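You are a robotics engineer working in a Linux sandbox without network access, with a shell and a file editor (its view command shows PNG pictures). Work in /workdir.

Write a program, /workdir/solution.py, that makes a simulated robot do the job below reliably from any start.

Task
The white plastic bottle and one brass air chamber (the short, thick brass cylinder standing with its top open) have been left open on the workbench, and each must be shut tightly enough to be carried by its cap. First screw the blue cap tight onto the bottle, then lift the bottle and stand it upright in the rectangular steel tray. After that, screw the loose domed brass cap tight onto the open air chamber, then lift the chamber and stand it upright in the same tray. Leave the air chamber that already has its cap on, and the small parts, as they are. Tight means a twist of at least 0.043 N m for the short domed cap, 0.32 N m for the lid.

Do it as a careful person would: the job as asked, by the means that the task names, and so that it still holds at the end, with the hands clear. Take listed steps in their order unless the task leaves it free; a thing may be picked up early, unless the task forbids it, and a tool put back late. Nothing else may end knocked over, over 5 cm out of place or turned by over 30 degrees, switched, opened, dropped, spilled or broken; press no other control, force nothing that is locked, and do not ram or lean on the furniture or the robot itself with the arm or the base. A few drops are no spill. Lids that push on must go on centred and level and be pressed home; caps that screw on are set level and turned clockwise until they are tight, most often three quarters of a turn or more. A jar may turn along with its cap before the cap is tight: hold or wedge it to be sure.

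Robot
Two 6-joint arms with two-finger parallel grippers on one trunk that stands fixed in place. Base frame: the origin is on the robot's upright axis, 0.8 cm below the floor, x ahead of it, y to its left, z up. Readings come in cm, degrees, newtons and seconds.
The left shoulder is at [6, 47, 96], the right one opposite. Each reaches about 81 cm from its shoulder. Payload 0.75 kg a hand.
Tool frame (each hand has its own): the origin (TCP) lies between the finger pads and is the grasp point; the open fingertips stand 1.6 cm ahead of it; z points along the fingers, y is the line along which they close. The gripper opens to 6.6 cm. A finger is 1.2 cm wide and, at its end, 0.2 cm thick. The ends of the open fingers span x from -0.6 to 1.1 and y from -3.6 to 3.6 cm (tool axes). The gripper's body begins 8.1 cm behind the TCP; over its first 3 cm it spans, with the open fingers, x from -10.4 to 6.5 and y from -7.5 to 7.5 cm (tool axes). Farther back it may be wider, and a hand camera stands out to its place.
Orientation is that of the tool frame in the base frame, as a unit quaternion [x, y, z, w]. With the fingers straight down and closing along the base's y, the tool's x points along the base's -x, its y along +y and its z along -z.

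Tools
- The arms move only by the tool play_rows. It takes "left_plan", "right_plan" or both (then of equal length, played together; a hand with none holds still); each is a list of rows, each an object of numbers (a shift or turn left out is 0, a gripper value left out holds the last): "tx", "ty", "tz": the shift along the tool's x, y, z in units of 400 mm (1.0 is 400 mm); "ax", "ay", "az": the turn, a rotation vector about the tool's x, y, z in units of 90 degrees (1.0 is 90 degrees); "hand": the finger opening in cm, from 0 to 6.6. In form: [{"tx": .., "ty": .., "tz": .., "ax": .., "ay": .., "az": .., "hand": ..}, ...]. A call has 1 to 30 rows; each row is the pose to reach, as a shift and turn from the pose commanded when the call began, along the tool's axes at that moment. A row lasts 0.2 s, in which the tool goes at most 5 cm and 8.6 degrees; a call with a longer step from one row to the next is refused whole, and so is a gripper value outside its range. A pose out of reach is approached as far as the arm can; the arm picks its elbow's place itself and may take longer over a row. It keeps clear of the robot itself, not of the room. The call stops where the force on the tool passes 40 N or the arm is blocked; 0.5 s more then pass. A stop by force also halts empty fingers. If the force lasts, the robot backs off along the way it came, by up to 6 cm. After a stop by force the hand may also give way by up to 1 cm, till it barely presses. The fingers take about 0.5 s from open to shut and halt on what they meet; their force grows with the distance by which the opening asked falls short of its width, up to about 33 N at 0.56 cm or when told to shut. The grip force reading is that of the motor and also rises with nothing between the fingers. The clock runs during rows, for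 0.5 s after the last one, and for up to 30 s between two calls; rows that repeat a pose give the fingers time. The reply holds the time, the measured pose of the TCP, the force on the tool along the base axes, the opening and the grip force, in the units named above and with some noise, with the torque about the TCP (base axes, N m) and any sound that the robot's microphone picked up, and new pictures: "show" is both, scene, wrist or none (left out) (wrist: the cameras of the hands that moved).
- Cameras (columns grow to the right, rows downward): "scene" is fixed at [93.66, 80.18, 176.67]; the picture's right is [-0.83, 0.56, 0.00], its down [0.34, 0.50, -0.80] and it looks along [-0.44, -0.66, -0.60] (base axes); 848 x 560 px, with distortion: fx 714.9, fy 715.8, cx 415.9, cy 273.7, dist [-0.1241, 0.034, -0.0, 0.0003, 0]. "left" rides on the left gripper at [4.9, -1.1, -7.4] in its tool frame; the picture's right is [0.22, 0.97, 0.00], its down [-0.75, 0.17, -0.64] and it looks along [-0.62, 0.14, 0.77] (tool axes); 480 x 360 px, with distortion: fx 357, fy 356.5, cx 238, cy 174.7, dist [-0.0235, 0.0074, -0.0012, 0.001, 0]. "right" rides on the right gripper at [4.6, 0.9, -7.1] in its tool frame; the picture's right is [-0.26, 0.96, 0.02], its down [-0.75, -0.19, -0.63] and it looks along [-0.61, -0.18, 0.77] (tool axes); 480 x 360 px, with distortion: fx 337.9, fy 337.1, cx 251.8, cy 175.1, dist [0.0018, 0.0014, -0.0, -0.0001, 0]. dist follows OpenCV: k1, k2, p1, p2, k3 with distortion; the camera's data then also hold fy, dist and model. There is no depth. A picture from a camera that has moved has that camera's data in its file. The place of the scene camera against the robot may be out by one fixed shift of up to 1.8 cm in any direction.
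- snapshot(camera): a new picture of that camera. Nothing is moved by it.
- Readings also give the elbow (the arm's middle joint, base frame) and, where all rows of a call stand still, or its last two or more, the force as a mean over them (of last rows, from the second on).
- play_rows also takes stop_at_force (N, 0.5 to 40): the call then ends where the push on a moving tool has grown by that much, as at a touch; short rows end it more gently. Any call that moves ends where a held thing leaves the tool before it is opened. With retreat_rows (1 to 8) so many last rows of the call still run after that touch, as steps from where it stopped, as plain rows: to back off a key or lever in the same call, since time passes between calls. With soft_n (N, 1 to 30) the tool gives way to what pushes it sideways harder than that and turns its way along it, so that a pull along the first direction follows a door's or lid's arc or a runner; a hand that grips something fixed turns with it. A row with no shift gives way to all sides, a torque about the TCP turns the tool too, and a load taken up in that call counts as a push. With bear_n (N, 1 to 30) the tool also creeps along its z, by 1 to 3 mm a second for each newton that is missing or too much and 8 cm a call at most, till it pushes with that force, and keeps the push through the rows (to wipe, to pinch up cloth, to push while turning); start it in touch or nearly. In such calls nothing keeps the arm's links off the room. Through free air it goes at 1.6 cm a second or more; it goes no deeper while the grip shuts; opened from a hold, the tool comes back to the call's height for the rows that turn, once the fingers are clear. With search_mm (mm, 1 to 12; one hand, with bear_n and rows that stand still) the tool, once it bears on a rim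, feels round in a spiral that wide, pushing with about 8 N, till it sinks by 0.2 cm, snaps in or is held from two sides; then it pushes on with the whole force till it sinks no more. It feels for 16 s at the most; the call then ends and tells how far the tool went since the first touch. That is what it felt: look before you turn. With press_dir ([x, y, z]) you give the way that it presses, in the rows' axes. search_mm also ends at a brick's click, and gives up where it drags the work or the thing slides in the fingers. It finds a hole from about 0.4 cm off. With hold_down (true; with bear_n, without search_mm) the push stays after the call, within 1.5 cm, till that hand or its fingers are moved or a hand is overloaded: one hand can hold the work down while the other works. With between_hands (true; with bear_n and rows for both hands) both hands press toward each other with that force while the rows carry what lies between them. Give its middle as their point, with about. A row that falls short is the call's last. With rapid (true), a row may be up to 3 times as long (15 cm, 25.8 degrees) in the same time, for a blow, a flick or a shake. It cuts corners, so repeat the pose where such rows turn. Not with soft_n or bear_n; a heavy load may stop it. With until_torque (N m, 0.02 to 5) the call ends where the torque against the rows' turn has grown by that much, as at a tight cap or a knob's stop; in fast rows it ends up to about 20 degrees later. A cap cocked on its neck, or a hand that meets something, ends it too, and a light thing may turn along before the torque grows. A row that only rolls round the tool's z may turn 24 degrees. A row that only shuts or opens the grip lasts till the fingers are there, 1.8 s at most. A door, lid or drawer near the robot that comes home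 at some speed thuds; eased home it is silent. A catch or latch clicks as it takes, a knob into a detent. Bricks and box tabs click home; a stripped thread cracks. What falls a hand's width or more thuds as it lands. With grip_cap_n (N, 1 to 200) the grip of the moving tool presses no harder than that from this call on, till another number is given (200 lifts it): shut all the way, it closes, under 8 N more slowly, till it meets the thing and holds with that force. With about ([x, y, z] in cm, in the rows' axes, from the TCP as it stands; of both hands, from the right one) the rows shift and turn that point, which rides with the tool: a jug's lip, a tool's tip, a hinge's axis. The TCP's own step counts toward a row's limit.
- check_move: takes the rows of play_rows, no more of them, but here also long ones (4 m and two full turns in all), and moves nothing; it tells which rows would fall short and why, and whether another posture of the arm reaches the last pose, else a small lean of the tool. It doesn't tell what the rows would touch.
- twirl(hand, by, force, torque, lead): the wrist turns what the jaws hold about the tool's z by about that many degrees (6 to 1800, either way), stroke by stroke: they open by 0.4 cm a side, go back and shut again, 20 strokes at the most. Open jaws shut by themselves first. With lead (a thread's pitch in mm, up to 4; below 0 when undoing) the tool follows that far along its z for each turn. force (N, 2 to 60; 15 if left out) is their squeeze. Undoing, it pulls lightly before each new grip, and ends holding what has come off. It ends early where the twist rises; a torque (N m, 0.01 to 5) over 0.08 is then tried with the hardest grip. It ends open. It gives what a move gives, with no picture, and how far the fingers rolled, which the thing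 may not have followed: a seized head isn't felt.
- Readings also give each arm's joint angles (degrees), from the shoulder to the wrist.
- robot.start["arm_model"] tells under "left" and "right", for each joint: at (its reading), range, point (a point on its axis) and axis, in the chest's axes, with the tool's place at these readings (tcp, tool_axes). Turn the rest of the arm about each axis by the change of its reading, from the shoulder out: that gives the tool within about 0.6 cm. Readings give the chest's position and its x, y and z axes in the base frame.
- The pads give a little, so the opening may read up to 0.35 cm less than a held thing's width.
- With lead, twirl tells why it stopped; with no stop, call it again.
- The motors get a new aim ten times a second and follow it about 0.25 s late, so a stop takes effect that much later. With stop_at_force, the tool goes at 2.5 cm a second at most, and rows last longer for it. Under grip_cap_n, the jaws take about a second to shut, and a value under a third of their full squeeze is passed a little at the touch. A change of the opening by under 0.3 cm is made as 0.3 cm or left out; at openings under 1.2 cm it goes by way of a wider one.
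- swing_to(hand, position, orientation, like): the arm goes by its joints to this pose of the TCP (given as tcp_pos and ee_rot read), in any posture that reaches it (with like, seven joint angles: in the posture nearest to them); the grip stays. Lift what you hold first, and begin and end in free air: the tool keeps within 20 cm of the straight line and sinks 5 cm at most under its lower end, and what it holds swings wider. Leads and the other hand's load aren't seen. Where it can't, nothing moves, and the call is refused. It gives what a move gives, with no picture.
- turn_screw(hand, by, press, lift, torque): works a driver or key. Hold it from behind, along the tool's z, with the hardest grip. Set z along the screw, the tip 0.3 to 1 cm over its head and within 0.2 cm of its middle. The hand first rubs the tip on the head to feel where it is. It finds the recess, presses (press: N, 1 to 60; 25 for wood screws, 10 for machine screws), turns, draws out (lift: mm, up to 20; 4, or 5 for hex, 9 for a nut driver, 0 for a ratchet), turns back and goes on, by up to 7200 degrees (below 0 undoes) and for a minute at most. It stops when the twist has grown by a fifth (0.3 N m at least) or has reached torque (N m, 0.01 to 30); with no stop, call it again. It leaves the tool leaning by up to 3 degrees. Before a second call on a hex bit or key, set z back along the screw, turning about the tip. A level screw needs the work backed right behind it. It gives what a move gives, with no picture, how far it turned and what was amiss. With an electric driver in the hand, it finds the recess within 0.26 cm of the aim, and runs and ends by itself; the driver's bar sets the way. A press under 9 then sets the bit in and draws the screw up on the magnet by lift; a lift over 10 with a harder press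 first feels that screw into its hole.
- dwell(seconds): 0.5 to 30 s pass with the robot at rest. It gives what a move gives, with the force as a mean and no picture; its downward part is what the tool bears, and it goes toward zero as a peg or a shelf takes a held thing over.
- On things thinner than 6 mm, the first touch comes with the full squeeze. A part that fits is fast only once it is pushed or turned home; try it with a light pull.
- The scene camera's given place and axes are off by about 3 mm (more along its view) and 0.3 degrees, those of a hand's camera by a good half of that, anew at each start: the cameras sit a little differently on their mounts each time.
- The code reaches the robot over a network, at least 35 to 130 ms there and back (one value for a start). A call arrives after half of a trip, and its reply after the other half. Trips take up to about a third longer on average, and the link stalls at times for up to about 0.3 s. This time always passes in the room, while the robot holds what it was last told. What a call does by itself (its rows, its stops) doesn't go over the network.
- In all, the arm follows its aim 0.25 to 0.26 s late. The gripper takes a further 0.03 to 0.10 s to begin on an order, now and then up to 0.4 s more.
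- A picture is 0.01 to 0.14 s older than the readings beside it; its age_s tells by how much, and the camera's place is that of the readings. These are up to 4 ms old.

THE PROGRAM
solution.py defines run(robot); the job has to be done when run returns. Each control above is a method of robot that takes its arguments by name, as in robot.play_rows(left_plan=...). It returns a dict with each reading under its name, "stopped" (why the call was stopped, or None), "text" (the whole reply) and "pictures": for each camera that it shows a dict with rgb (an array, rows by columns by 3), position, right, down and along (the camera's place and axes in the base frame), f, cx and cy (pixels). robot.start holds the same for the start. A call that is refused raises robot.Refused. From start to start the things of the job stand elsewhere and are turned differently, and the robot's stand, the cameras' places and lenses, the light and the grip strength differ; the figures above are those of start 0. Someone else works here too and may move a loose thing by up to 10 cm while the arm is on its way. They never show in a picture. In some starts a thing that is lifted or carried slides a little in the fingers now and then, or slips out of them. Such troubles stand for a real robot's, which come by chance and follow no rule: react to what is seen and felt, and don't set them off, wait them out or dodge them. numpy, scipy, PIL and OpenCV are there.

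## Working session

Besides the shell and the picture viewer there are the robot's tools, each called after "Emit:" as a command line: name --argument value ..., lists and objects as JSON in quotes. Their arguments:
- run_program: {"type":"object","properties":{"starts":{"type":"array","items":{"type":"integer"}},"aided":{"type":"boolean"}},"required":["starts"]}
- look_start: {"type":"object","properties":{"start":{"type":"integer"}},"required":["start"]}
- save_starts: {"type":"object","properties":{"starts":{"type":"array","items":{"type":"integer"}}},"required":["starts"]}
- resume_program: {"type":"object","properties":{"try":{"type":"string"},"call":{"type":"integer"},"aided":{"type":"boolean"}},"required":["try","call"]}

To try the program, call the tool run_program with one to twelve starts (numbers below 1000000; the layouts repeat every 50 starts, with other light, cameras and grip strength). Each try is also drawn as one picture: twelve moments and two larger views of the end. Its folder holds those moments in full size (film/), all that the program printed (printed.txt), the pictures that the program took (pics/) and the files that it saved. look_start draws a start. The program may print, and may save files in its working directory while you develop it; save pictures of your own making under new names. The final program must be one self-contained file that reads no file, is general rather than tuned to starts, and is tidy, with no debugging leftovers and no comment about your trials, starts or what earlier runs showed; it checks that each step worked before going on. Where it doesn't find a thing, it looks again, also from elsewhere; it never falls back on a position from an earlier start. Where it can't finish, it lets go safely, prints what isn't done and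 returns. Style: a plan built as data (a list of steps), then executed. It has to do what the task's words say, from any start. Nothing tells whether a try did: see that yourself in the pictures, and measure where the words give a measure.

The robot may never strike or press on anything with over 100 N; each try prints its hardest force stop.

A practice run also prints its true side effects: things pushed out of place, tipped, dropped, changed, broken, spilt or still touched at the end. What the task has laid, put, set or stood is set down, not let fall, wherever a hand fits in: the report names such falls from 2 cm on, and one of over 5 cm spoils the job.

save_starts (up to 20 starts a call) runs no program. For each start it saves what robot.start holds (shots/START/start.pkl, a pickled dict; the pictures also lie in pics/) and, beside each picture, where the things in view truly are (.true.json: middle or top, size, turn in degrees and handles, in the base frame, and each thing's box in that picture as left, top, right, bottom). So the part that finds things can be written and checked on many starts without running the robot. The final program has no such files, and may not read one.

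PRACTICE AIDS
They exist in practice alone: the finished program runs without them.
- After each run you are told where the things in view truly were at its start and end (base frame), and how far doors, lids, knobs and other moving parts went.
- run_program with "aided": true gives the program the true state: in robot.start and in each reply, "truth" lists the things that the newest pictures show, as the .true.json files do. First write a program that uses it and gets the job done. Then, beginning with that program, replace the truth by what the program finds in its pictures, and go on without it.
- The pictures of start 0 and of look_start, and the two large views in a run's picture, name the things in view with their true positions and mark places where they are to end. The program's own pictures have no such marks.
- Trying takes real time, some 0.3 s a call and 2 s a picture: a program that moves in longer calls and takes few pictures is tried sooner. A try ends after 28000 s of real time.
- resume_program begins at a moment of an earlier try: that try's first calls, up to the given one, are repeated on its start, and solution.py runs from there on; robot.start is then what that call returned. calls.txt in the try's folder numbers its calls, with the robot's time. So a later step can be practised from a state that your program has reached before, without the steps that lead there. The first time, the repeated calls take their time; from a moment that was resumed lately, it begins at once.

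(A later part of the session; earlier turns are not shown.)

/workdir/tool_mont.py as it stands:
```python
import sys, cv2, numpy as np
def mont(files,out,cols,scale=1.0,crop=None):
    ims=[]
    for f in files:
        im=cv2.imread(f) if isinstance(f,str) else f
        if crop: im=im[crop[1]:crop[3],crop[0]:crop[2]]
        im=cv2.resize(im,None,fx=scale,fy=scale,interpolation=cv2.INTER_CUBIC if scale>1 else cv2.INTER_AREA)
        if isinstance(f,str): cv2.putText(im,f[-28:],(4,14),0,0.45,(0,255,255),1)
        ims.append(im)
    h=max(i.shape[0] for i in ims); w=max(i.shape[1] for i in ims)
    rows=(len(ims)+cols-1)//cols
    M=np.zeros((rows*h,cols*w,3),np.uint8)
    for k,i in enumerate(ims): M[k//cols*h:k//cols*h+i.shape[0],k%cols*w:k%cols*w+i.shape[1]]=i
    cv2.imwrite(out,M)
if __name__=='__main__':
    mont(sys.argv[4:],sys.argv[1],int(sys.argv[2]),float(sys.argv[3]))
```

```bash
cd /workdir && cat src/60_arm.py src/70_cell.py
```

```text
# ---------------------------------------------------------------- the arms

STICTION = np.array([0.12, 1.0, 0.4, 0.12, 0.15, 0.15])  # how far each joint's aim must lead it to move it
DROOP = np.array([0.0, 0.9, 0.45, 0.0, 0.0, 0.0])        # how far each joint hangs below its aim
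ROW_UNITS = {"tx": 40.0, "ty": 40.0, "tz": 40.0, "ax": 90.0, "ay": 90.0, "az": 90.0}

# Balls (x, y, z, radius) round the hand in the tool frame; a finger's y is counted from its pad.
HAND_BALLS = np.array([(0, -5.2, -10, 2.6), (0, 0, -10.5, 3.2), (0, 5.2, -10, 2.6), (4.7, 0, -7.8, 2.0),
                       (3.5, 0, -10.5, 2.8), (-4, 0, -11.5, 2.8), (-7.7, 0, -11.5, 3.2), (0, 0, -15, 3.5)])
FINGER_BALLS = np.array([(0.4, 0.2, 1.1, 0.5), (0.3, 0.5, -0.1, 0.8), (0.1, 0.9, -1.7, 1.2), (0, 1.4, -3.7, 1.8),
                         (-0.8, 1.8, -6.3, 2.1)])


def row(move=np.zeros(6), **more):
    return {key: float(value / size) for (key, size), value in zip(ROW_UNITS.items(), move)} | more


class Link:
    """Passes calls to the robot and keeps its newest readings."""

    def __init__(self, robot):
        self.robot, self.readings = robot, dict(robot.start)

    def __call__(self, control, **arguments):
        try:
            reply = getattr(self.robot, control)(**arguments)
        except self.robot.Refused as refusal:
            raise Failed(f"{control} was refused: {refusal}") from None
        self.readings.update(reply)
        return reply


class Arm:
    """An arm that is told true poses: it allows for its joints' offsets and stiction."""

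    def __init__(self, link, side):
        self.link, self.side = link, side
        self.chain = Chain(link.readings["arm_model"][side], np.array(link.readings["chest position"]))
        self.mount = inverse(self.read()) @ camera_pose(link.readings["pictures"][side])
        self.offsets, self.sag, self.mount_error = np.zeros(6), np.zeros(4), np.zeros(6)
        self.slack = np.zeros(6)
        self.grip = self.held = None  # how it holds a thing, and that thing's pose in the tool frame

    def reading(self, name):
        return np.array(self.link.readings[f"{self.side}_{name}"], float)

    def joints(self):
        return self.chain.from_reading(self.reading("joint angles"))

    def opening(self):
        return float(self.reading("opening"))

    def read(self):
        pose = shift(*self.reading("tcp_pos"))
        pose[:3, :3] = Rotation.from_quat(self.reading("ee_rot")).as_matrix()
        return pose

    def joint_errors(self, q):
        """True minus read joint angles: a fixed offset, and a sag that goes with the hand's leverage."""
        axes, points = self.chain.axes(q)
        lever = points[5] + 0.5 * self.chain.hand * axes[5] - points
        leverage = lever[:, 0] * axes[:, 1] - lever[:, 1] * axes[:, 0]
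        return self.offsets + np.r_[0, self.sag / [40, 30, 10, 10], 0] * leverage

    def correction(self, q):
        return self.chain.forward(q + self.joint_errors(q)) @ inverse(self.chain.forward(q))

    def tool(self):
        return self.correction(self.joints()) @ self.read()

    def posture(self):
        """The true joint angles."""
        return self.joints() + self.joint_errors(self.joints())

    def solve(self, pose):
        q = self.chain.solve(pose)
        if q is None:
            raise Failed(f"the {self.side} hand cannot reach {pose[:3, 3].round(1)}")
        return q

    def toward(self, point, lean=0.0, yaw=0.0):
        """The tool at a point, leaning away from the shoulder and turned by `yaw` from there."""
        return hand_pose(point, bearing(point - self.chain.shoulder) + yaw, lean)

    def balls(self, q, opening):
        """Balls round the hand and the forearm at these true joint angles."""
        _, elbow, wrist, tool = self.chain.links(q)
        finger = FINGER_BALLS + [0, opening / 2, 0, 0]
        hand = np.r_[HAND_BALLS, finger, finger * [1, -1, 1, 1]]
        forearm = np.linspace(np.r_[wrist[:3, 3], 3.5], np.r_[elbow[:3, 3], 4.0], 8)
        return np.r_[np.c_[carry(tool, hand[:, :3]), hand[:, 3]], forearm]

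    def lead(self, step):
        """The extra aim that carries joints across their stiction when they are to make this step."""
        before, self.slack = self.slack, np.where(np.abs(step) > 0.03, np.sign(step) * STICTION, self.slack)
        return self.slack - before

    def play(self, rows, **options):
        return self.link("play_rows", **{f"{self.side}_plan": rows}, **options)

    def swing(self, posture):
        """Go by the joints, in free air."""
        q = posture - self.joint_errors(posture)
        self.lead(q - self.joints())
        goal = self.chain.forward(q + self.slack - DROOP)
        self.check(self.link("swing_to", hand=self.side, position=goal[:3, 3].tolist(), like=self.chain.to_reading(q),
                             orientation=Rotation.from_matrix(goal[:3, :3]).as_quat().tolist()))

    def check(self, reply):
        if reply["stopped"]:
            raise Failed(f"the {self.side} arm was stopped: {reply['stopped']}")

    def follow(self, steps):
        """Play one row for each step of the joints."""
        for first in range(0, len(steps), 30):
            q = self.joints() + self.slack - DROOP
            origin, rows = inverse(self.chain.forward(q)), []
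            for step in steps[first:first + 30]:
                q = q + step + self.lead(step)
                rows.append(row(unscrew(origin @ self.chain.forward(q))))
            self.check(self.play(rows))

    def glide(self, pose, stride=1.0):
        """Go straight to a pose, `stride` cm a row at most, with a soft start and end."""
        start, end = self.posture(), self.solve(pose)
        move = unscrew(inverse(self.tool()) @ pose)
        count = int(1.35 * max(np.linalg.norm(move[:3]) / stride, np.linalg.norm(move[3:]) / 5,
                               np.abs(end - start)[[0, 3, 5]].sum() / 7)) + 1
        times = np.arange(1, count + 1) / count
        self.follow(np.diff([start, *self.chain.line(start, end, times - 0.05 * np.sin(2 * np.pi * times))], axis=0))

    def settle(self, pose, near=(0.1, 0.1, 0.1), level=1.0, tries=10):
        """Nudge the tool until it is within `near` (tool axes) and `level` of a pose, sparing the sticky shoulder."""
        weights = 1 / np.r_[near, level, level, 3 * level]
        for _ in range(tries):
            tool = self.tool()
            miss = unscrew(inverse(tool) @ pose) * weights
            if np.abs(miss).max() < 1:
                return
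            axes, points = self.chain.axes(self.posture())
            slopes = (np.c_[np.radians(np.cross(axes, tool[:3, 3] - points)) @ tool[:3, :3], axes @ tool[:3, :3]]
                      * weights).T
            for stiffness in (1e3, 0.5):
                step = np.linalg.solve(slopes.T @ slopes + np.diag([0.2, stiffness, 0.2, 0.2, 0.2, 0.1]) ** 2,
                                       slopes.T @ miss)
                if np.abs(slopes @ step - miss).max() < 0.7:
                    break
            self.follow([0.8 * step])

    def set_opening(self, width):
        self.play([row(hand=width)] * 2)

    def roll(self, degrees, pace, sink=0.0, **options):
        """Roll about the fingers, `pace` degrees a row, going `sink` cm along them; tells why it was stopped."""
        moves = np.linspace(0, [0, 0, sink, 0, 0, degrees], int(np.clip(np.ceil(abs(degrees) / pace), 1, 30)) + 1)
        return self.play([row(move) for move in moves[1:]], **options)["stopped"]

    def bear(self, force):
        """Sink straight down until what is held presses with this force."""
        self.check(self.play([row()] * 5, bear_n=force, press_dir=(-self.tool()[2, :3]).tolist()))


# ---------------------------------------------------------------- both arms at the bench: looking and moving

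# Poses of the left hand (x, y, height over the bench, heading, lean); the right hand's are their mirror images.
PARK = (22, 42, 28, 0, 0)
SURVEY = [(16, 32, 28, -5, 0), (15, 13, 28, -15, 0), (26, 36, 28, -70, 0), (28, 12, 26, 55, 0),
          (44, 33, 25, -115, 0), (28, 22, 32, -45, 20), (26, 8, 26, 5, 15), (42, 22, 25, -25, 10)]
START_HEIGHT = 27.4  # about how high over the bench the hands begin
CLUTTER_HEIGHT = 2.0
TRUNK = (0.0, 0.0, 0.0, 200.0, 4.0)
SURE = 0.5           # the share of its outline that must be seen for a thing to count as found


class Cell:
    """The two arms, the bench, and where each thing of the job is known to be."""

    def __init__(self, robot):
        self.link = Link(robot)
        self.left, self.right = Arm(self.link, "left"), Arm(self.link, "right")
        self.arms = {"left": self.left, "right": self.right}
        self.level = min(arm.tool()[2, 3] for arm in self.arms.values()) - START_HEIGHT
        self.bench = None
        self.shapes = {"bottle": BOTTLE, "tray": TRAY, "lid": LID, "chamber": CHAMBER, "dome": DOME}
        self.poses, self.lost = {}, set(self.shapes)

    def other(self, arm):
        return self.left if arm is self.right else self.right

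    def pose(self, thing):
        for arm in (self.right, self.left):
            if arm.grip and arm.grip.thing == thing:
                return arm.tool() @ arm.held
        return self.poses[thing]

    def foot(self, thing):
        return self.pose(thing)[:3, 3]

    def note(self, thing, pose):
        self.poses[thing] = pose
        self.lost.discard(thing)
        for arm in self.arms.values():
            if arm.grip and arm.grip.thing == thing:
                arm.held = inverse(arm.tool()) @ pose

    def things_but(self, *left_out):
        return [(self.shapes[thing], self.pose(thing)) for thing in self.shapes
                if thing not in left_out and thing not in self.lost]

    def obstacles(self, arm, *left_out):
        """Upright rods (x, y, bottom, top, radius) for all that an arm must keep clear of."""
        points = [carry(pose, shape.cloud) for shape, pose in self.things_but(*left_out)]
        points += [self.bench.clutter + CLUTTER_HEIGHT * UP] if self.bench else []
        rods = [np.c_[each[:, :2], 0 * each[:, 2], each[:, 2], np.full(len(each), 0.2)] for each in points]
        if arm:
            other = self.other(arm)
            rods.append(other.balls(other.posture(), other.opening())[:, [0, 1, 2, 2, 3]])
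        return np.concatenate(rods + [[TRUNK]])

    def clearance(self, balls, rods):
        heights = balls[:, 2:3]
        above = np.maximum(np.maximum(heights - rods[:, 3], rods[:, 2] - heights), 0)
        gaps = np.hypot(cdist(balls[:, :2], rods[:, :2]), above) - rods[:, 4]
        return min((gaps.min(1) - balls[:, 3]).min(), (balls[:, 2] - 2 * balls[:, 3]).min() - self.level + 2.5)

    def routes(self, arm, start, end):
        """Ways from one posture to another: direct, over the top and round the side."""
        first, last = (arm.chain.forward(q)[:3, 3] for q in (start, end))
        sideways = unit(np.cross(last - first, UP))
        for rise, aside in itertools.product((0, 2, 4.5, 8, 13, 19, 26), (0, 6, -6, 13, -13)):
            height = min(first[2], last[2]) + rise
            a, b = (np.r_[point[:2], max(point[2], height)] for point in (first, last))
            vias = [(start, a, height > first[2]), ((start + end) / 2, (a + b) / 2 + aside * sideways, aside),
                    (end, b, height > last[2])]
            route = [start] + [arm.chain.carried(q, point) for q, point, needed in vias if needed] + [end]
            yield (2 * rise * (3 if arm.grip else 1) + abs(aside) + 2 * len(route)), route

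    def travel(self, arm, pose):
        """Take the hand, with what it holds, to a pose by the shortest and lowest way that is clear."""
        rods = self.obstacles(arm, arm.grip and arm.grip.thing)

        def room(q):
            balls = arm.balls(q, arm.opening())
            if arm.grip:
                load = carry(arm.chain.forward(q) @ arm.held, self.shapes[arm.grip.thing].cloud)
                balls = np.r_[balls, np.c_[load, np.zeros(len(load))]]
            return self.clearance(balls, rods)

        start, end = arm.posture(), arm.solve(pose)
        least, best, lowest_cost = min(room(start), room(end), 1.2) - 0.5, None, np.inf
        for cost, route in sorted(self.routes(arm, start, end), key=lambda each: each[0]):
            for a, b in zip(route, route[1:]):
                if cost >= lowest_cost:
                    break
                wanted = 5.0 if arm.chain.is_swing(a, b) else 3.0
                gap = min(map(room, arm.chain.line(a, b, np.linspace(0, 1, int(np.abs(b - a)[:5].max() / 2.5) + 8))))
                cost += 12 * max(min(wanted, room(a) if a is start else wanted, room(b) if b is end else wanted) - gap, 0) ** 2
                cost += np.inf if gap < least else 0
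            if cost < lowest_cost:
                best, lowest_cost = route, cost
        if best is None:
            raise Failed(f"the {arm.side} hand has no clear way to {pose[:3, 3].round(1)}")
        for a, b in zip(best, best[1:]):
            aloft = not arm.grip and min(arm.chain.forward(q)[2, 3] for q in (a, b)) > self.level + 24
            if aloft or arm.chain.is_swing(a, b):
                arm.swing(b)
            else:
                arm.glide(arm.chain.forward(b), 1.5 if arm.grip else 3.0)

    def station(self, arm, x, y, height, heading, lean):
        mirror = np.sign(arm.chain.shoulder[1])
        return hand_pose((x, y * mirror, self.level + height), heading * mirror, lean)

    def park(self, side):
        arm = self.arms[side]
        pose = self.station(arm, *PARK)
        if np.linalg.norm((arm.tool() - pose)[:3, 3]) > 3:
            self.travel(arm, pose)

    def look(self, arm):
        """A picture from a hand's camera, with the other arm masked out."""
        view, other = View(arm, self.link("snapshot", camera=arm.side)["pictures"][arm.side]), self.other(arm)
        for *centre, radius in other.balls(other.posture(), other.opening()):
            if (centre - view.pose[:3, 3]) @ view.pose[:3, 2] > radius:
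                view.cover(view.clear, centre + 0.9 * ring(radius, 0) @ view.pose[:3, :3].T, 1)
        return view

    def look_from(self, arm, pose):
        self.travel(arm, pose)
        self.link("dwell", seconds=0.5)
        return self.look(arm)

    def look_at(self, arm, point, yaw=0.0):
        """A picture of a point from well above, leaning as little as the arm's reach allows."""
        for lean in range(0, 35, 5):
            above = arm.toward(np.r_[point[:2], self.level + 25], lean, yaw)
            heading = unit(np.cross(above[:3, 1], UP))
            pose = shift(*heading * (5 + lean / 8 - 30 * np.tan(np.radians(27 + lean)))) @ above
            q = arm.chain.solve(pose, 2.0)
            if q is not None and self.clearance(arm.balls(q, FULL_OPEN), self.obstacles(arm)) > 3:
                return [self.look_from(arm, pose)]
        return []

    def sight(self, thing, views, loose=False):
        """Refine a thing's pose from these pictures; it is lost if they do not show it where it should be."""
        pose, support = find_nearby(self.shapes[thing], self.pose(thing), views, self.things_but(thing), loose)
        if support < SURE:
            self.poses[thing] = self.pose(thing)
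            self.lost.add(thing)
            raise Failed(f"the {self.shapes[thing].name} is not seen where it should be")
        self.note(thing, pose)

    def detect(self, views):
        """Find the lost things anywhere in these pictures."""
        for thing in [thing for thing in self.shapes if thing in self.lost]:
            shape, others = self.shapes[thing], self.things_but(thing)
            for pose, support in find_anywhere(shape, self.level, views, others):
                if support > SURE and all(other.gap(place, pose[:3, 3]) > 0.5 for other, place in others):
                    self.note(thing, pose)
                    break

    def survey(self):
        """Picture the bench from many sides, calibrate the arms on it and find the things."""
        views = []
        for side in self.arms:
            self.park(side)
        for side, arm in self.arms.items():
            views += [self.look_from(arm, self.station(arm, *station)) for station in SURVEY]
            self.park(side)
        self.level = calibrate([self.left, self.right], views)
        self.lost = set(self.shapes)
        self.detect(views)
        self.search()
        self.bench = Bench(self.level, views, self.things_but())

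    def search(self):
        """Look for the lost things, first round where they were, then all over the bench."""
        arm, views = self.left, []
        for thing, yaw in itertools.product(sorted(self.lost & set(self.poses)), (0, 45, -45)):
            if thing in self.lost:
                views += self.look_at(arm, self.foot(thing), yaw)
                if len(views) > 1:
                    self.detect(views)
        for arm, station in itertools.product(self.arms.values(), SURVEY):
            pose = self.station(arm, *station)
            free = self.clearance(arm.balls(arm.solve(pose), FULL_OPEN), self.obstacles(arm)) > 3
            if self.lost and free and (arm is self.left or not arm.grip):
                views.append(self.look_from(arm, pose))
                if len(views) > 1:
                    self.detect(views)
        if self.lost:
            raise Failed("not found: " + ", ".join(self.shapes[thing].name for thing in self.lost))
```

```bash
cd /workdir && cat src/80_job.py src/90_plan.py dev.py
```

```text
# ---------------------------------------------------------------- handling the things

class Grip(NamedTuple):
    side: str
    thing: str
    height: float  # where the pads hold, over the thing's foot
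    depth: float   # how far ahead of the TCP that is
    width: float
    leans: tuple = (0,)
    yaws: tuple = (0, 30, -30, 60, -60, 90, -90, 120, -120)


class Thread(NamedTuple):
    loose: Grip    # the hold on the loose cap
    cap: Grip      # the same hold once the cap is on its vessel
    shut: Shape
    rests: float   # how high over the vessel's foot the cap's foot rests before it is turned
    pitch: float
    tight: float   # N m asked for
    aim: float     # N m applied, so that the reading's noise leaves no doubt
    nip: float     # degrees for each of the last small twists


WOUND, UNWOUND = 150.0, -150.0  # the wrist roll at the end and at the start of a stroke
HOVER = 7.0                     # how far back a hand looks before it goes in
CARRY = 1.5                     # how high over the bench things are carried
HOLD_OUT = 5.5                  # how high the chamber is held for the other hand to fit under it
TRAY_FLOOR = 0.4


class Job(Cell):
    """The steps of the plan. Each checks its outcome, and does nothing where that is there already."""

    def grasp(self, grip, foot, lean, yaw):
        return self.arms[grip.side].toward(foot + grip.height * UP, lean, yaw) @ shift(z=-grip.depth)

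    def style(self, grip, foot, alone=True):
        """The first (lean, yaw) in which a grip has reach and room with the thing at `foot`, or None."""
        arm, best, most = self.arms[grip.side], None, 0.6
        rods = self.obstacles(None if alone else arm, grip.thing, self.left.grip and self.left.grip.thing)
        for style in itertools.product(grip.leans, grip.yaws):
            postures = [arm.chain.solve(self.grasp(grip, foot, *style) @ shift(z=-back), 1.2) for back in (0, 3)]
            if all(q is not None and abs(q[4]) > 12 for q in postures):
                room = min(2.0, *(self.clearance(arm.balls(q, FULL_OPEN), rods) for q in postures))
                if room > most:
                    best, most = style, room
                if room >= 2.0:
                    break
        return best

    def gripped_foot(self, grip):
        """Where the foot would be if the thing stood upright under the place that is gripped."""
        return carry(self.pose(grip.thing), grip.height * UP) - grip.height * UP

    def take(self, grip):
        """Go in to a thing, looking again at each stop, and grip it."""
        arm = self.arms[grip.side]
        if arm.grip == grip:
            return
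        style = self.style(grip, self.gripped_foot(grip))
        if style is None:
            raise Failed(f"the {grip.side} hand has no way to grip the {self.shapes[grip.thing].name}")

        def goal(back):
            return self.grasp(grip, self.gripped_foot(grip), *style) @ shift(z=-back)

        shared = bool(self.other(arm).grip) and self.other(arm).grip.thing == grip.thing
        self.travel(arm, arm.chain.forward(arm.chain.carried(arm.solve(goal(0)), goal(HOVER)[:3, 3])))
        for back, near in ((3.0, (0.2, 0.07, 0.3)), (0.0, (0.1, 0.07, 0.15))):
            self.sight(grip.thing, [self.look(arm)], shared)
            arm.glide(goal(back), 0.7)
            arm.settle(goal(back), near)
        self.close(grip)

    def close(self, grip):
        arm, pose = self.arms[grip.side], self.pose(grip.thing)
        arm.set_opening(0.0)
        if not -0.65 < arm.opening() - grip.width < 0.15:
            arm.set_opening(FULL_OPEN)
            self.lost.add(grip.thing)
            raise Failed(f"the fingers did not close on the {self.shapes[grip.thing].name}")
        held = inverse(arm.tool()) @ pose
        arm.grip, arm.held = grip, shift(y=-carry(held, grip.height * UP)[1]) @ held

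    def lift(self, side, height=CARRY):
        """Raise what is held, and see how it sits in the fingers."""
        arm = self.arms[side]
        goal = shift(z=max(self.level + height - self.foot(arm.grip.thing)[2], 0)) @ arm.tool()
        arm.glide(goal, 0.7)
        arm.settle(goal, (0.4, 0.4, 0.4), 2.0)
        self.check_hold(arm)

    def check_hold(self, arm):
        if arm.opening() < arm.grip.width - 0.8:
            raise Failed(f"the {self.shapes[arm.grip.thing].name} slipped out of the fingers")
        if arm.grip.thing != "bottle":
            self.sight(arm.grip.thing, [self.look(arm)], loose=True)

    def holding_at(self, arm, foot, yaw):
        """The tool pose in which what is held stands upright with its foot at this point."""
        lean = 0.0 if arm.grip.leans == (0,) else bearing(-arm.held[[2, 0], 2])
        pose = arm.toward(foot, lean, yaw)
        return shift(*foot - (pose @ arm.held)[:3, 3]) @ pose

    def carry_over(self, arm, foot, height):
        """Carry what is held to `height` over a point; returns the hand's yaw there."""
        lean = bearing(-arm.held[[2, 0], 2])
        style = self.style(arm.grip._replace(leans=(lean,)), foot + height * UP)
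        if style is None:
            raise Failed(f"there is no room for the {self.shapes[arm.grip.thing].name}")
        pose = self.holding_at(arm, foot + height * UP, style[1])
        self.travel(arm, pose)
        arm.settle(pose, (0.3, 0.3, 0.3))
        self.check_hold(arm)
        return style[1]

    def set_down(self, arm, foot, yaw):
        """Lower what is held until it stands."""
        arm.glide(self.holding_at(arm, foot + 0.2 * UP, yaw), 0.5)
        arm.bear(3)
        if abs(self.foot(arm.grip.thing)[2] - foot[2]) > 1.4:
            raise Failed(f"the {self.shapes[arm.grip.thing].name} did not come to stand where it should")
        self.note(arm.grip.thing, shift(*self.foot(arm.grip.thing)[:2], foot[2]))

    def let_go(self, side):
        """Open the fingers and draw them clear."""
        arm = self.arms[side]
        if not arm.grip:
            return
        grip, tool = arm.grip, arm.tool()
        self.note(grip.thing, self.pose(grip.thing))
        arm.set_opening(FULL_OPEN)
        arm.grip = None
        if grip is BOTTLE_BODY:
            tool = shift(z=4.0) @ tool
            arm.glide(tool, 0.6)
        arm.glide(arm.chain.forward(arm.chain.carried(arm.posture(), carry(tool, (0, 0, -5.5)))))

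    def spot(self, thing, suits):
        """The free place on the bench nearest to a thing that suits it."""
        shape, here = self.shapes[thing], self.foot(thing)
        rods = self.obstacles(None, thing, self.left.grip and self.left.grip.thing)
        points = grid(*WORK_AREA, 1.5, self.level).reshape(-1, 3)
        points = points[(self.bench.depth(points) > shape.radius + 1.5)
                        & (cdist(points[:, :2], rods[:, :2]).min(1) > shape.radius + 2.5)]
        for point in points[np.argsort(np.linalg.norm(points - here, axis=1))]:
            if suits(point):
                return point
        raise Failed(f"there is no free place for the {shape.name}")

    def allows(self, needs):
        return lambda point: all(self.style(grip, point + rise * UP) for grip, rise in needs)

    def move_to(self, grip, point):
        self.take(grip)
        self.lift(grip.side)
        arm = self.arms[grip.side]
        self.set_down(arm, point, self.carry_over(arm, point, CARRY))

    def bring(self, grips, needs):
        """Stand a thing where the needed grips reach it, unless they do already."""
        foot = self.foot(grips[0].thing)
        if self.allows(needs)(foot):
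            return
        grip = next((grip for grip in grips if self.style(grip, foot)), grips[0])
        self.move_to(grip, self.spot(grip.thing, self.allows([(each, rise + 2) for each, rise in needs] + [(grip, 0)])))
        if grip is not BOTTLE_BODY:
            self.let_go(grip.side)

    def make_room(self):
        """Take the bottle, and stand it aside if it or the hand on it is in the way of the blue cap."""
        self.take(BOTTLE_BODY)
        lid, shoulder = self.foot("lid"), self.right.chain.shoulder

        def aside(point):
            hand = np.linspace(point, point + 20 * unit(shoulder - point), 8)
            return np.linalg.norm((hand - lid)[:, :2], axis=1).min() > 14 and self.style(BOTTLE_BODY, point)

        if not self.left.grip and not aside(self.foot("bottle")):
            self.move_to(BOTTLE_BODY, self.spot("bottle", lambda point: aside(point + unit(lid - point))))

    def set_on(self, thread):
        """Set the held cap level on its vessel's mouth and start the thread with one stroke."""
        arm, cap, vessel = self.left, thread.loose.thing, thread.cap.thing
        top = self.shapes[vessel].height

        def goal(height):
            return self.holding_at(arm, carry(self.pose(vessel), top * UP) + (height - top) * UP, -UNWOUND)

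        self.travel(arm, goal(top + 3.0))
        for height in (top + 1.2, top + 0.4):
            view = self.look(arm)
            self.sight(cap, [view], loose=True)
            self.sight(vessel, [view], loose=vessel == "bottle")
            arm.glide(goal(height), 0.6)
            arm.settle(goal(height), (0.06, 0.06, 0.2))
        arm.glide(goal(thread.rests), 0.3)
        arm.bear(4)
        if abs(self.foot(cap)[2] - self.foot(vessel)[2] - thread.rests) > 0.6:
            arm.glide(goal(top + 2.0))
            raise Failed(f"the {self.shapes[cap].name} did not sit down on the mouth")
        arm.roll(WOUND - arm.joints()[5], 10, bear_n=4, until_torque=max(0.15, thread.tight))
        self.poses[vessel] = shift(*(self.foot(cap) - carry(self.pose(vessel), top * UP))[:2]) @ self.pose(vessel)
        self.shapes[vessel] = thread.shut
        del self.shapes[cap]
        arm.grip, arm.held = thread.cap, inverse(arm.tool()) @ self.poses[vessel]

    def regrip(self, grip):
        """Open a little, roll back for a new stroke and grip again."""
        arm = self.left
        self.note(grip.thing, self.pose(grip.thing))
        arm.set_opening(grip.width + 1.4)
        arm.grip = None
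        arm.roll(UNWOUND - arm.joints()[5], 20)
        arm.settle(self.grasp(grip, self.gripped_foot(grip), 0, -UNWOUND), (0.1, 0.1, 0.15))
        self.close(grip)

    def run_down(self, thread, strokes):
        """Spin the cap down its thread while the bench holds the vessel."""
        for _ in range(strokes):
            self.regrip(thread.cap)
            if self.left.roll(WOUND - self.left.joints()[5], 10, bear_n=3, until_torque=0.15):
                return

    def twist(self):
        """The twist between the two hands, as both of them read it."""
        return (self.left.reading("moment")[2] - self.right.reading("moment")[2]) / 2

    def tighten(self, thread):
        """Turn the cap against the other hand until the twist between them shows it to be tight."""
        arm = self.left
        for _ in range(12):
            if arm.joints()[5] > WOUND - 50:
                self.regrip(thread.cap)
            stroke = WOUND - arm.joints()[5]
            if not arm.roll(stroke, 6, thread.pitch * stroke / 360, until_torque=max(0.1, thread.tight)):
                continue
            twists = [0.0]
            while len(twists) < 14 and arm.joints()[5] < WOUND + 18 and np.mean(twists[-2:]) < thread.aim:
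                arm.check(arm.play([row([0, 0, 0, 0, 0, thread.nip])]))
                twists.append(self.twist())
            if np.mean(twists[-2:]) > (thread.tight + thread.aim) / 2:
                print(f"{thread.shut.name}: tight at {np.mean(twists[-2:]):.2f} N m")
                return
        raise Failed(f"the cap of the {thread.shut.name} did not come tight")

    def hold_out(self, needs):
        """Hold the chamber where the right hand can come in from the side."""
        self.carry_over(self.left, self.spot("chamber", self.allows(needs)), HOLD_OUT)

    def stand_here(self, side):
        arm = self.arms[side]
        heading = bearing(np.cross(arm.tool()[:3, 1], UP)) - bearing(arm.tool()[:3, 3] - arm.chain.shoulder)
        self.set_down(arm, np.r_[self.foot(arm.grip.thing)[:2], self.level], wrap(heading))

    def berth(self, grip):
        """A corner of the tray: for the bottle the farthest from the arm, else the farthest from the bottle."""
        inset = TRAY.half - self.shapes[grip.thing].radius - (0.6 if grip.thing == "bottle" else 1.0)
        corners = carry(self.pose("tray"), [(*inset * signs, TRAY_FLOOR) for signs in itertools.product((1, -1), repeat=2)])
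        away = self.right.chain.shoulder if grip.thing == "bottle" else self.foot("bottle")
        for corner in sorted(corners, key=lambda corner: -np.linalg.norm(corner - away)):
            if self.style(grip, corner):
                return corner
        raise Failed("the hand has no room at the tray")

    def into_tray(self):
        """Stand what the right hand holds in the tray, with a last look at the tray before it goes down."""
        arm = self.right
        corner = self.berth(arm.grip)
        yaw = self.carry_over(arm, corner, TRAY.height + 1.0)
        self.sight("tray", self.look_at(self.left, self.foot("tray")))
        self.set_down(arm, corner, yaw)

    def check_in_tray(self, *things):
        """See that things stand upright on the tray's floor."""
        views = self.look_at(self.right, self.foot("tray"))
        self.sight("tray", views)
        for thing in things:
            self.sight(thing, views, loose=True)
            pose = self.pose(thing)
            if angle_between(pose[:3, 2], UP) > 8 or TRAY.gap(self.pose("tray"), pose[:3, 3]) > -TRAY.radius + 0.1:
                raise Failed(f"the {self.shapes[thing].name} does not stand upright in the tray")

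    def recover(self):
        """After a failed step: let go of what has slipped, and find again what is lost."""
        for arm in self.arms.values():
            if arm.grip and arm.opening() < arm.grip.width - 0.8:
                thing = arm.grip.thing
                self.let_go(arm.side)
                self.lost.add(thing)
            elif arm.grip:
                self.lost.discard(arm.grip.thing)
        self.search()

    def leave(self):
        """Set down what is still held and take the hands away."""
        for side, arm in reversed(self.arms.items()):
            alone = arm.grip and not (self.other(arm).grip and self.other(arm).grip.thing == arm.grip.thing)
            for step in [Job.stand_here] * bool(alone) + [Job.let_go, Job.park]:
                try:
                    step(self, side)
                except Failed as failure:
                    print(f"while leaving: {failure}")


# ---------------------------------------------------------------- the plan

ASKEW = (0, -15, 15, -30, 30)
BOTTLE_BODY = Grip("right", "bottle", 10.3, 0.0, 6.4, (85,), ASKEW)
CHAMBER_BODY = Grip("right", "chamber", 2.3, 0.5, 3.0, (88,), ASKEW)
CHAMBER_CARRY = Grip("right", "chamber", 5.9, 0.7, 2.7, (35,), ASKEW)
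LID_THREAD = Thread(Grip("left", "lid", 0.95, 1.0, 3.2), Grip("left", "bottle", 16.6, 1.0, 3.2, yaws=(-UNWOUND,)),
                    SHUT_BOTTLE, rests=15.8, pitch=0.3, tight=0.32, aim=0.48, nip=3.0)
DOME_THREAD = Thread(Grip("left", "dome", 1.9, 1.0, 2.7), Grip("left", "chamber", 5.8, 1.0, 2.7, yaws=(90, 60, 30, 0)),
                     SHUT_CHAMBER, rests=4.15, pitch=0.13, tight=0.043, aim=0.16, nip=1.0)


def leaning(thing, height, width):
    """Grips for fetching a small thing from beyond the reach of an upright hand."""
    return [Grip(side, thing, height, 1.0, width, (15, 25, 35), ASKEW + (60, -60)) for side in ("left", "right")]


ROOM_TO_TURN = [(DOME_THREAD.cap._replace(yaws=(yaw,)), 3.0) for yaw in (150, 60, -30, -120)]
ROOM_FOR_BOTH = [(DOME_THREAD.cap, HOLD_OUT), (CHAMBER_BODY, HOLD_OUT), (CHAMBER_CARRY, 2.0)]

PLAN = [
    ("find the things on the bench", [
        (Job.survey,)]),
    ("set the blue cap on the bottle", [
        (Job.make_room,),
        (Job.bring, leaning("lid", 1.0, 3.2), [(LID_THREAD.loose, 0.0)]),
        (Job.take, LID_THREAD.loose),
        (Job.lift, "left"),
        (Job.park, "left"),
        (Job.bring, [BOTTLE_BODY], [(LID_THREAD.cap, 2.0)]),
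        (Job.set_on, LID_THREAD)]),
    ("screw the blue cap tight", [
        (Job.take, BOTTLE_BODY),
        (Job.take, LID_THREAD.cap),
        (Job.tighten, LID_THREAD),
        (Job.let_go, "left")]),
    ("stand the bottle in the tray", [
        (Job.park, "left"),
        (Job.take, BOTTLE_BODY),
        (Job.lift, "right"),
        (Job.into_tray,),
        (Job.let_go, "right"),
        (Job.check_in_tray, "bottle")]),
    ("set the domed cap on the air chamber", [
        (Job.bring, leaning("chamber", 3.2, 3.0), ROOM_TO_TURN),
        (Job.bring, leaning("dome", 2.2, 2.7), [(DOME_THREAD.loose, 0.0)]),
        (Job.take, DOME_THREAD.loose),
        (Job.lift, "left"),
        (Job.set_on, DOME_THREAD)]),
    ("screw the domed cap tight", [
        (Job.take, DOME_THREAD.cap),
        (Job.run_down, DOME_THREAD, 5),
        (Job.lift, "left"),
        (Job.hold_out, ROOM_FOR_BOTH),
        (Job.take, CHAMBER_BODY),
        (Job.tighten, DOME_THREAD),
        (Job.let_go, "right"),
        (Job.stand_here, "left"),
        (Job.let_go, "left")]),
    ("stand the air chamber in the tray", [
        (Job.park, "left"),
        (Job.take, CHAMBER_CARRY),
        (Job.lift, "right"),
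        (Job.into_tray,),
        (Job.let_go, "right"),
        (Job.check_in_tray, "chamber", "bottle")]),
]
ATTEMPTS = 4


def achieve(job, aim, steps):
    """Run one stage of the plan, again after a recovery where a step fails; tells whether it worked."""
    for attempt in range(ATTEMPTS):
        try:
            if attempt:
                job.recover()
            for step, *arguments in steps:
                step(job, *arguments)
            return True
        except Failed as failure:
            print(f"{aim}: {failure}")
    return False


def run(robot):
    job = Job(robot)
    for number, (aim, steps) in enumerate(PLAN):
        if not achieve(job, aim, steps):
            print("not done: " + "; ".join(aim for aim, _ in PLAN[number:]))
            break
    job.leave()


# ---- development only
import pickle,builtins,traceback
np.set_printoptions(precision=2,suppress=True,linewidth=200)
NM={'bottle of cleaning concentrate':'bottle','lid':'lid','air chamber':'chamber','short domed cap':'dome','steel parts tray':'tray'}
class Log:
    def __init__(s,robot):
        s._r=robot;s.start=robot.start;s.Refused=robot.Refused;s.log=[('start',{},robot.start)];s.T={};s.up(robot.start);s.lines=[];s.fits=[]
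    def up(s,r):
        for t in r.get('truth') or []:
            if t['name'] in NM: s.T[NM[t['name']]]=dict(t,call=len(s.log))
    def say(s,*a): s.lines.append('%d '%(len(s.log)-1)+' '.join(map(str,a)))
    def __getattr__(s,n):
        def f(**k):
            r=getattr(s._r,n)(**k);s.up(r)
            s.log.append((n,k,dict(r,pictures={h:dict(p,rgb=cv2.imencode('.png',p['rgb'])[1].tobytes()) for h,p in (r.get('pictures') or {}).items()})))
            odd=[l for l in r['text'].split('\n') if not l.startswith(('time_s','left_','right_','chest','left joints','right joints','taken'))]
            if odd and n!='snapshot': s.say('    !',*odd)
            return r
        return f
_run=run
def run(robot):
    global print,find_nearby,find_anywhere
    g=Log(robot);jobs=[]
    def print(*a): g.say('##',*a);builtins.print(len(g.log)-1,*a)
    def short(a): return a.side if isinstance(a,Arm) else f'{a.side}/{a.thing}' if isinstance(a,Grip) else a if isinstance(a,(str,int,float)) else a.round(1) if isinstance(a,np.ndarray) and a.ndim==1 else '.'
    def state(a): return f"{a.side[0]}{a.tool()[:3,3]} roll{a.joints()[5]:.0f} op{a.opening()} "
    def wrapm(name):
        f=getattr(Job,name)
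        def w(self,*a,**k):
            n=len(g.log);r=f(self,*a,**k)
            if len(g.log)>n: g.say(name,*map(short,a),'->',*[state(x) for x in self.arms.values() if x.grip],'t%.0f'%self.link.readings['time_s'])
            return r
        setattr(Job,name,w);return f,w
    M=dict(map(wrapm,'survey search take lift carry_over set_down let_go set_on regrip tighten'.split()))
    for _,steps in PLAN: steps[:]=[(M.get(s[0],s[0]),)+s[1:] for s in steps]
    look=Cell.look
    def lk(self,arm): v=look(self,arm);v.call=len(g.log)-1;jobs[:]=[self];return v
    Cell.look=lk
    tw=Job.twist
    def twist(self): t=tw(self);g.lines[-1]+=' [%.0f %.2f]'%(self.left.joints()[5],t);return t
    Job.twist=twist
    fn,fa=find_nearby,find_anywhere
    def keep(shape,guess,views,others,loose,p,s): g.fits.append((shape.name,guess,[(v.call,v.arm.side,v.pose,v.tool,cv2.imencode('.png',v.clear)[1]) for v in views],[(h.name,q) for h,q in others],loose,p,s))
    def find_nearby(shape,guess,views,others,loose=False):
        p,s=fn(shape,guess,views,others,loose);keep(shape,guess,views,others,loose,p,s)
        k=[k for k,h in jobs[0].shapes.items() if h is shape];t=g.T.get(k[0]) if k else None
        g.say('  see',shape.name,'%.2f'%s,p[:3,3],'moved',(p-guess)[:3,3],'tilt %.1f'%angle_between(p[:3,2],UP),*(['| true',t['centre'],t['yaw'],t['tilt']] if t and t['call']>=len(g.log)-1 else []));return p,s
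    def find_anywhere(shape,level,views,others):
        r=fa(shape,level,views,others);keep(shape,r[0][0],views,others,None,*r[0]);g.say('  find',shape.name,len(views),*['%s %.2f'%(p[:2,3].round(1),s) for p,s in r[:4]]);return r
    try: _run(g)
    except Exception: print(traceback.format_exc()[-900:])
    finally:
        pickle.dump(g.log,open('log.pkl','wb'));open('trace.txt','w').write('\n'.join(g.lines)+'\n');j=jobs[0]
        pickle.dump((g.fits,j.level,j.bench and vars(j.bench),[(a.offsets,a.sag,a.mount_error,a.mount) for a in j.arms.values()]),open('state.pkl','wb'))
```

```bash
cd /workdir && ls runs/015_start3 runs/015_start3/film && cut -c1-230 runs/015_start3/trace.txt; cat offl.py
```

```text
runs/015_start3:
calls.txt
film
film.png
log.pkl
pics
printed.txt
solution.py
state.pkl
trace.txt

runs/015_start3/film:
00_0s.png
01_24s.png
02_41s.png
03_87s.png
04_106s.png
05_135s.png
06_163s.png
07_204s.png
08_245s.png
09_306s.png
10_362s.png
11_428s.png
52   find bottle 16 [36.6 -3.5] 0.72 [36.6 -3.5] 0.71 [ 62.6 -36.1] 0.29 [ 68.3 -38. ] 0.29
52   find tray 16 [ 40.1 -18.8] 0.69 [ 40.1 -18.9] 0.64 [ 65.5 -41.3] 0.41 [ 65.4 -41.2] 0.38
52   find blue cap 16 [38.3 13.4] 0.93 [38.3 13.4] 0.93 [54.6 14. ] 0.47 [54.7 13.9] 0.46
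52   find air chamber 16 [47.6 27.6] 0.89 [47.6 27.6] 0.88 [65.5 20.3] 0.37 [65.5 20.3] 0.37
52   find domed cap 16 [40.1 28.7] 0.67 [40.1 28.7] 0.67 [62.9 -3.7] 0.45 [62.8 -3.9] 0.39
52 survey -> t62
55   see bottle 0.84 [36.32 -3.78 87.35] moved [-0.25 -0.24 -0.06] tilt 0.3 | true [36.8, -3.6, 96.1] 26.0 0
58   see bottle 0.79 [36.35 -3.75 87.39] moved [0.03 0.03 0.04] tilt 0.4 | true [36.8, -3.6, 96.1] 26.0 0
62 take right/bottle -> r[36.44 -3.67 97.71] roll-2 op5.95  t99
64   see blue cap 0.84 [38.16 13.46 87.14] moved [-0.13  0.02 -0.05] tilt 0.5 | true [38.5, 13.2, 88.5] -85.0 0
66   see blue cap 0.86 [38.12 13.49 87.2 ] moved [-0.03  0.03  0.05] tilt 1.1 | true [38.5, 13.2, 88.5] -85.0 0
69 take left/lid -> l[38.08 13.52 89.01] roll0 op3.03  r[36.45 -3.67 97.71] roll-2 op5.95  t110
71   see blue cap 0.87 [38.09 13.49 88.61] moved [ 0.   -0.08  0.07] tilt 2.5 | true [38.5, 13.2, 89.8] -85.0 0
71 lift left -> l[38.06 13.6  90.35] roll0 op3.03  r[36.45 -3.67 97.71] roll-2 op5.95  t111
75 lift right -> l[ 21.45  42.19 115.73] roll-16 op3.03  r[36.47 -3.69 98.76] roll-2 op5.95  t122
76 carry_over right [33.5  9.  87.3] 1.5 -> l[ 21.45  42.19 115.74] roll-16 op3.03  r[33.49  9.1  99.19] roll-3 op5.95  t125
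78 set_down right [33.5  9.  87.3] 0 -> l[ 21.45  42.19 115.74] roll-16 op3.03  r[33.65  9.11 97.73] roll-2 op5.95  t128
81   see blue cap 0.79 [ 34.19   9.2  106.01] moved [-0.02 -0.02  0.06] tilt 3.1 | true [34.3, 8.8, 107.1] 57.0 1
81   see bottle 0.92 [34.01  9.21 87.38] moved [ 0.3  -0.01  0.13] tilt 1.0 | true [34.2, 9.2, 96.1] 35.0 1
84   see blue cap 0.76 [ 34.01   9.48 105.38] moved [ 0.06 -0.02  0.  ] tilt 2.1 | true [34.1, 9.1, 106.4] 58.0 0
84   see bottle 0.93 [34.02  9.21 87.39] moved [ 0.02 -0.01  0.01] tilt 1.0 | true [34.2, 9.2, 96.1] 35.0 1
88     ! stopped in row 28 (left hand): the torque grew by the amount asked; the commanded pose is now the measured one
88 set_on . -> l[ 33.74   9.53 104.49] roll116 op3.03  r[33.57  9.13 97.72] roll-2 op5.95  t150
94 regrip left/bottle -> l[ 33.63   9.51 104.91] roll-150 op3.06  r[33.48  9.19 97.72] roll-2 op5.95  t159
95     ! stopped in row 3 (left hand): the torque grew by the amount asked; the commanded pose is now the measured one [-143 -0.23] [-142 0.49] [-140 0.63]
98 ## capped bottle: tight at 0.56 N m
98 tighten . -> l[ 33.67   9.5  104.9 ] roll-140 op3.06  r[33.52  9.17 97.72] roll-3 op5.95  t163
100 let_go left -> r[33.33  9.26 97.75] roll-3 op5.95  t166
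103 lift right -> r[33.44  9.21 98.93] roll-2 op5.95  t175
106 carry_over right [ 39.6 -15.5  87.8] 3.2 -> r[ 39.08 -15.6  101.32] roll-3 op5.95  t184
109   see tray 0.79 [ 40.11 -18.85  87.25] moved [-0.01 -0.02 -0.15] tilt 0.8 | true [40.5, -18.9, 88.8] 108.0 0
111 set_down right [ 39.6 -15.5  87.8] 0 -> r[ 39.05 -15.34  98.12] roll-2 op5.92  t191
114 let_go right -> t198
119   see tray 0.94 [ 40.05 -18.88  87.51] moved [-0.07 -0.03  0.26] tilt 1.1 | true [40.5, -18.9, 88.8] 108.0 0
119   see capped bottle 0.80 [ 39.24 -15.33  87.97] moved [-0.38 -0.21  0.16] tilt 0.4 | true [39.6, -15.2, 96.5] 14.0 0
121   see domed cap 0.78 [39.85 28.72 87.37] moved [-0.22 -0.03  0.19] tilt 0.5 | true [40.3, 28.4, 89.6] -85.0 0
124   see domed cap 0.82 [39.77 28.71 87.4 ] moved [-0.08 -0.01  0.03] tilt 0.6 | true [40.3, 28.4, 89.6] -85.0 0
130 take left/dome -> l[39.73 28.78 90.27] roll0 op2.58  t219
132   see domed cap 0.78 [39.73 28.64 88.83] moved [-0.09 -0.04  0.03] tilt 2.9 | true [40.3, 28.3, 91.1] -85.0 1
132 lift left -> l[39.75 28.72 91.66] roll0 op2.58  t221
135   see domed cap 0.77 [47.68 27.67 94.26] moved [ 0.04 -0.08 -0.04] tilt 3.4 | true [47.8, 27.4, 96.6] 68.0 1
135   see air chamber 0.78 [47.61 27.49 87.37] moved [-0.01 -0.08  0.13] tilt 0.6 | true [47.8, 27.3, 89.8] -85.0 0
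138   see domed cap 0.78 [47.64 27.59 93.06] moved [0.11 0.07 0.38] tilt 3.3 | true [47.6, 27.4, 95.0] 68.0 0
138   see air chamber 0.79 [47.62 27.49 87.35] moved [ 0.01 -0.01 -0.02] tilt 0.6 | true [47.8, 27.3, 89.8] -85.0 0
142 set_on . -> l[47.62 27.46 94.24] roll149 op2.58  t245
148 regrip left/chamber -> l[47.71 27.73 94.04] roll-149 op2.52  t253
153 regrip left/chamber -> l[47.72 27.51 94.02] roll-150 op2.52  t267
161 regrip left/chamber -> l[48.11 27.25 93.72] roll-150 op2.55  t283
167 regrip left/chamber -> l[48.16 27.19 93.68] roll-149 op2.52  t298
174 regrip left/chamber -> l[48.45 26.73 93.46] roll-150 op2.52  t314
178   see capped air chamber 0.84 [48.81 26.59 89.48] moved [-0.02 -0.05  1.  ] tilt 2.2 | true [49.2, 26.2, 91.8] -165.0 1
178 lift left -> l[48.86 26.57 95.25] roll150 op2.52  t323
181   see capped air chamber 0.80 [41.08 12.03 93.03] moved [ 0.07 -0.04  0.04] tilt 3.6 | true [41.3, 11.8, 95.1] 54.0 2
181 carry_over left [41.  12.  87.3] 5.5 -> l[40.88 12.01 98.76] roll-89 op2.52  t335
184   see capped air chamber 0.83 [40.95 11.68 92.88] moved [-0.13 -0.34 -0.16] tilt 3.3 | true [41.3, 11.8, 95.1] 54.0 2
187   see capped air chamber 0.75 [40.99 11.72 92.9 ] moved [0.04 0.04 0.01] tilt 3.7 | true [41.3, 11.8, 95.1] 54.0 2
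190 take right/chamber -> l[40.89 11.95 98.75] roll-90 op2.52  r[40.51 11.38 95.16] roll-29 op2.89  t349
191     ! stopped in row 12 (left hand): the torque grew by the amount asked; the commanded pose is now the measured one [-3 0.04] [-3 0.11] [-2 0.21]
194 ## capped air chamber: tight at 0.16 N m
194 tighten . -> l[40.95 11.93 98.68] roll-2 op2.52  r[40.61 11.31 95.09] roll-29 op2.86  t355
196 let_go right -> l[40.95 11.93 98.68] roll-1 op2.52  t358
198 set_down left [41.  11.7 87.3] 1.6657750969941674 -> l[40.98 11.85 93.36] roll-1 op2.52  t363
200 let_go left -> t367
205   see capped air chamber 0.71 [41.05 11.51 87.63] moved [-0.08 -0.04  0.37] tilt 0.1 | true [41.4, 11.5, 89.8] 49.0 0
210   see capped air chamber 0.69 [40.96 11.39 87.69] moved [-0.09 -0.12  0.06] tilt 0.2 | true [41.4, 11.5, 89.8] 49.0 0
215 take right/chamber -> r[40.77 11.08 94.17] roll-3 op2.52  t388
217   see capped air chamber 0.64 [41.2  11.65 87.98] moved [ 0.24  0.32 -0.48] tilt 0.8 | true [41.4, 11.4, 90.6] 49.0 1
217 lift right -> r[40.78 11.04 94.94] roll-2 op2.52  t389
223   see capped air chamber 0.64 [ 39.85 -23.77  90.9 ] moved [-0.05 -0.07  0.09] tilt 0.9 | true [40.0, -23.9, 93.3] 39.0 1
223 carry_over right [ 39.8 -23.7  87.9] 3.2 -> r[ 39.41 -24.2   97.78] roll-37 op2.52  t408
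226   see tray 0.79 [ 40.19 -18.86  87.32] moved [ 0.15  0.03 -0.19] tilt 0.9 | true [40.5, -18.9, 88.8] 108.0 0
228 set_down right [ 39.8 -23.7  87.9] 15 -> r[ 39.36 -23.98  94.74] roll-41 op2.52  t415
230 let_go right -> t420
233   see tray 0.94 [ 40.07 -18.85  87.48] moved [-0.12  0.01  0.16] tilt 1.5 | true [40.5, -18.9, 88.8] 108.0 0
233   see capped air chamber 0.70 [ 39.66 -23.73  87.64] moved [-0.07 -0.16 -0.23] tilt 0.7 | true [39.9, -23.7, 90.2] 40.0 0
233   see capped bottle 0.78 [ 39.22 -15.26  88.  ] moved [-0.02  0.06  0.03] tilt 0.6 | true [39.6, -15.2, 96.5] 14.0 0
import glob,pickle,time,sys
exec(''.join(open(f).read() for f in sorted(glob.glob('/workdir/src/*.py'))))
from tool_mont import mont
np.set_printoptions(precision=2,suppress=True,linewidth=200)
class Fake:
    def __init__(s,st): s.start=st
def replay(run):
    L=pickle.load(open(f'/workdir/runs/{run}/log.pkl','rb'))
    link=Link(Fake(L[0][2]));arms={h:Arm(link,h) for h in('left','right')};V=[]
    for i,(n,k,r) in enumerate(L):
        link.readings.update(r)
        for h,p in (r.get('pictures') or {}).items():
            if h in arms:
                if isinstance(p['rgb'],bytes): p=dict(p,rgb=cv2.imdecode(np.frombuffer(p['rgb'],np.uint8),1))
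                v=View(arms[h],p);v.call=i;v.truth=r.get('truth');V.append(v)
    return L,arms,V
def tr(L): return {t['name']:t for l in L[::-1] for t in l[2].get('truth') or []}
NM={'bottle of cleaning concentrate':BOTTLE,'lid':LID,'air chamber':CHAMBER,'short domed cap':DOME,'steel parts tray':TRAY}
def draw(shape,pose,v,size=300,others=(),pad=10):
    P,N,_=outline(shape,pose,v,unobstructed(v,carry(pose,shape.height/2*UP),others))
    if len(P)<8: return None
    u=v.project(carry(pose,P));lo,hi=u.min(0),u.max(0);c=(lo+hi)/2;w=(hi-lo).max()+2*pad;s=size/w
    A=np.array([[s,0,size/2-s*c[0]],[0,s,size/2-s*c[1]]])
    im=cv2.warpAffine((255*(v.rgb[...,::-1]/255.)**.75).astype(np.uint8),A,(size,size),flags=cv2.INTER_CUBIC)
    for p in u@A[:,:2].T+A[:,2]: cv2.circle(im,tuple(np.round(p*8).astype(int)),7,(0,255,0),-1,cv2.LINE_AA,3)
    cv2.putText(im,str(getattr(v,'call','')),(2,12),0,.4,(0,255,255))
    return im
def replay2(run,state):
    z,P,A,model=pickle.load(open(f'/workdir/runs/{state}/state.pkl','rb'))
    L=pickle.load(open(f'/workdir/runs/{run}/log.pkl','rb'));_,arms,_=replay(state);link=arms['left'].link;V=[]
    for a,v in zip(arms.values(),A): a.offsets,a.sag,a.mount_error,a.mount=v
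    for i,(n,k,r) in enumerate(L):
        link.readings.update(r)
        for h,p in (r.get('pictures') or {}).items():
            if h in arms and i:
                v=View(arms[h],dict(p,rgb=cv2.imdecode(np.frombuffer(p['rgb'],np.uint8),1)));v.call=i;v.truth=r.get('truth');V.append(v)
    return z,P,V
```

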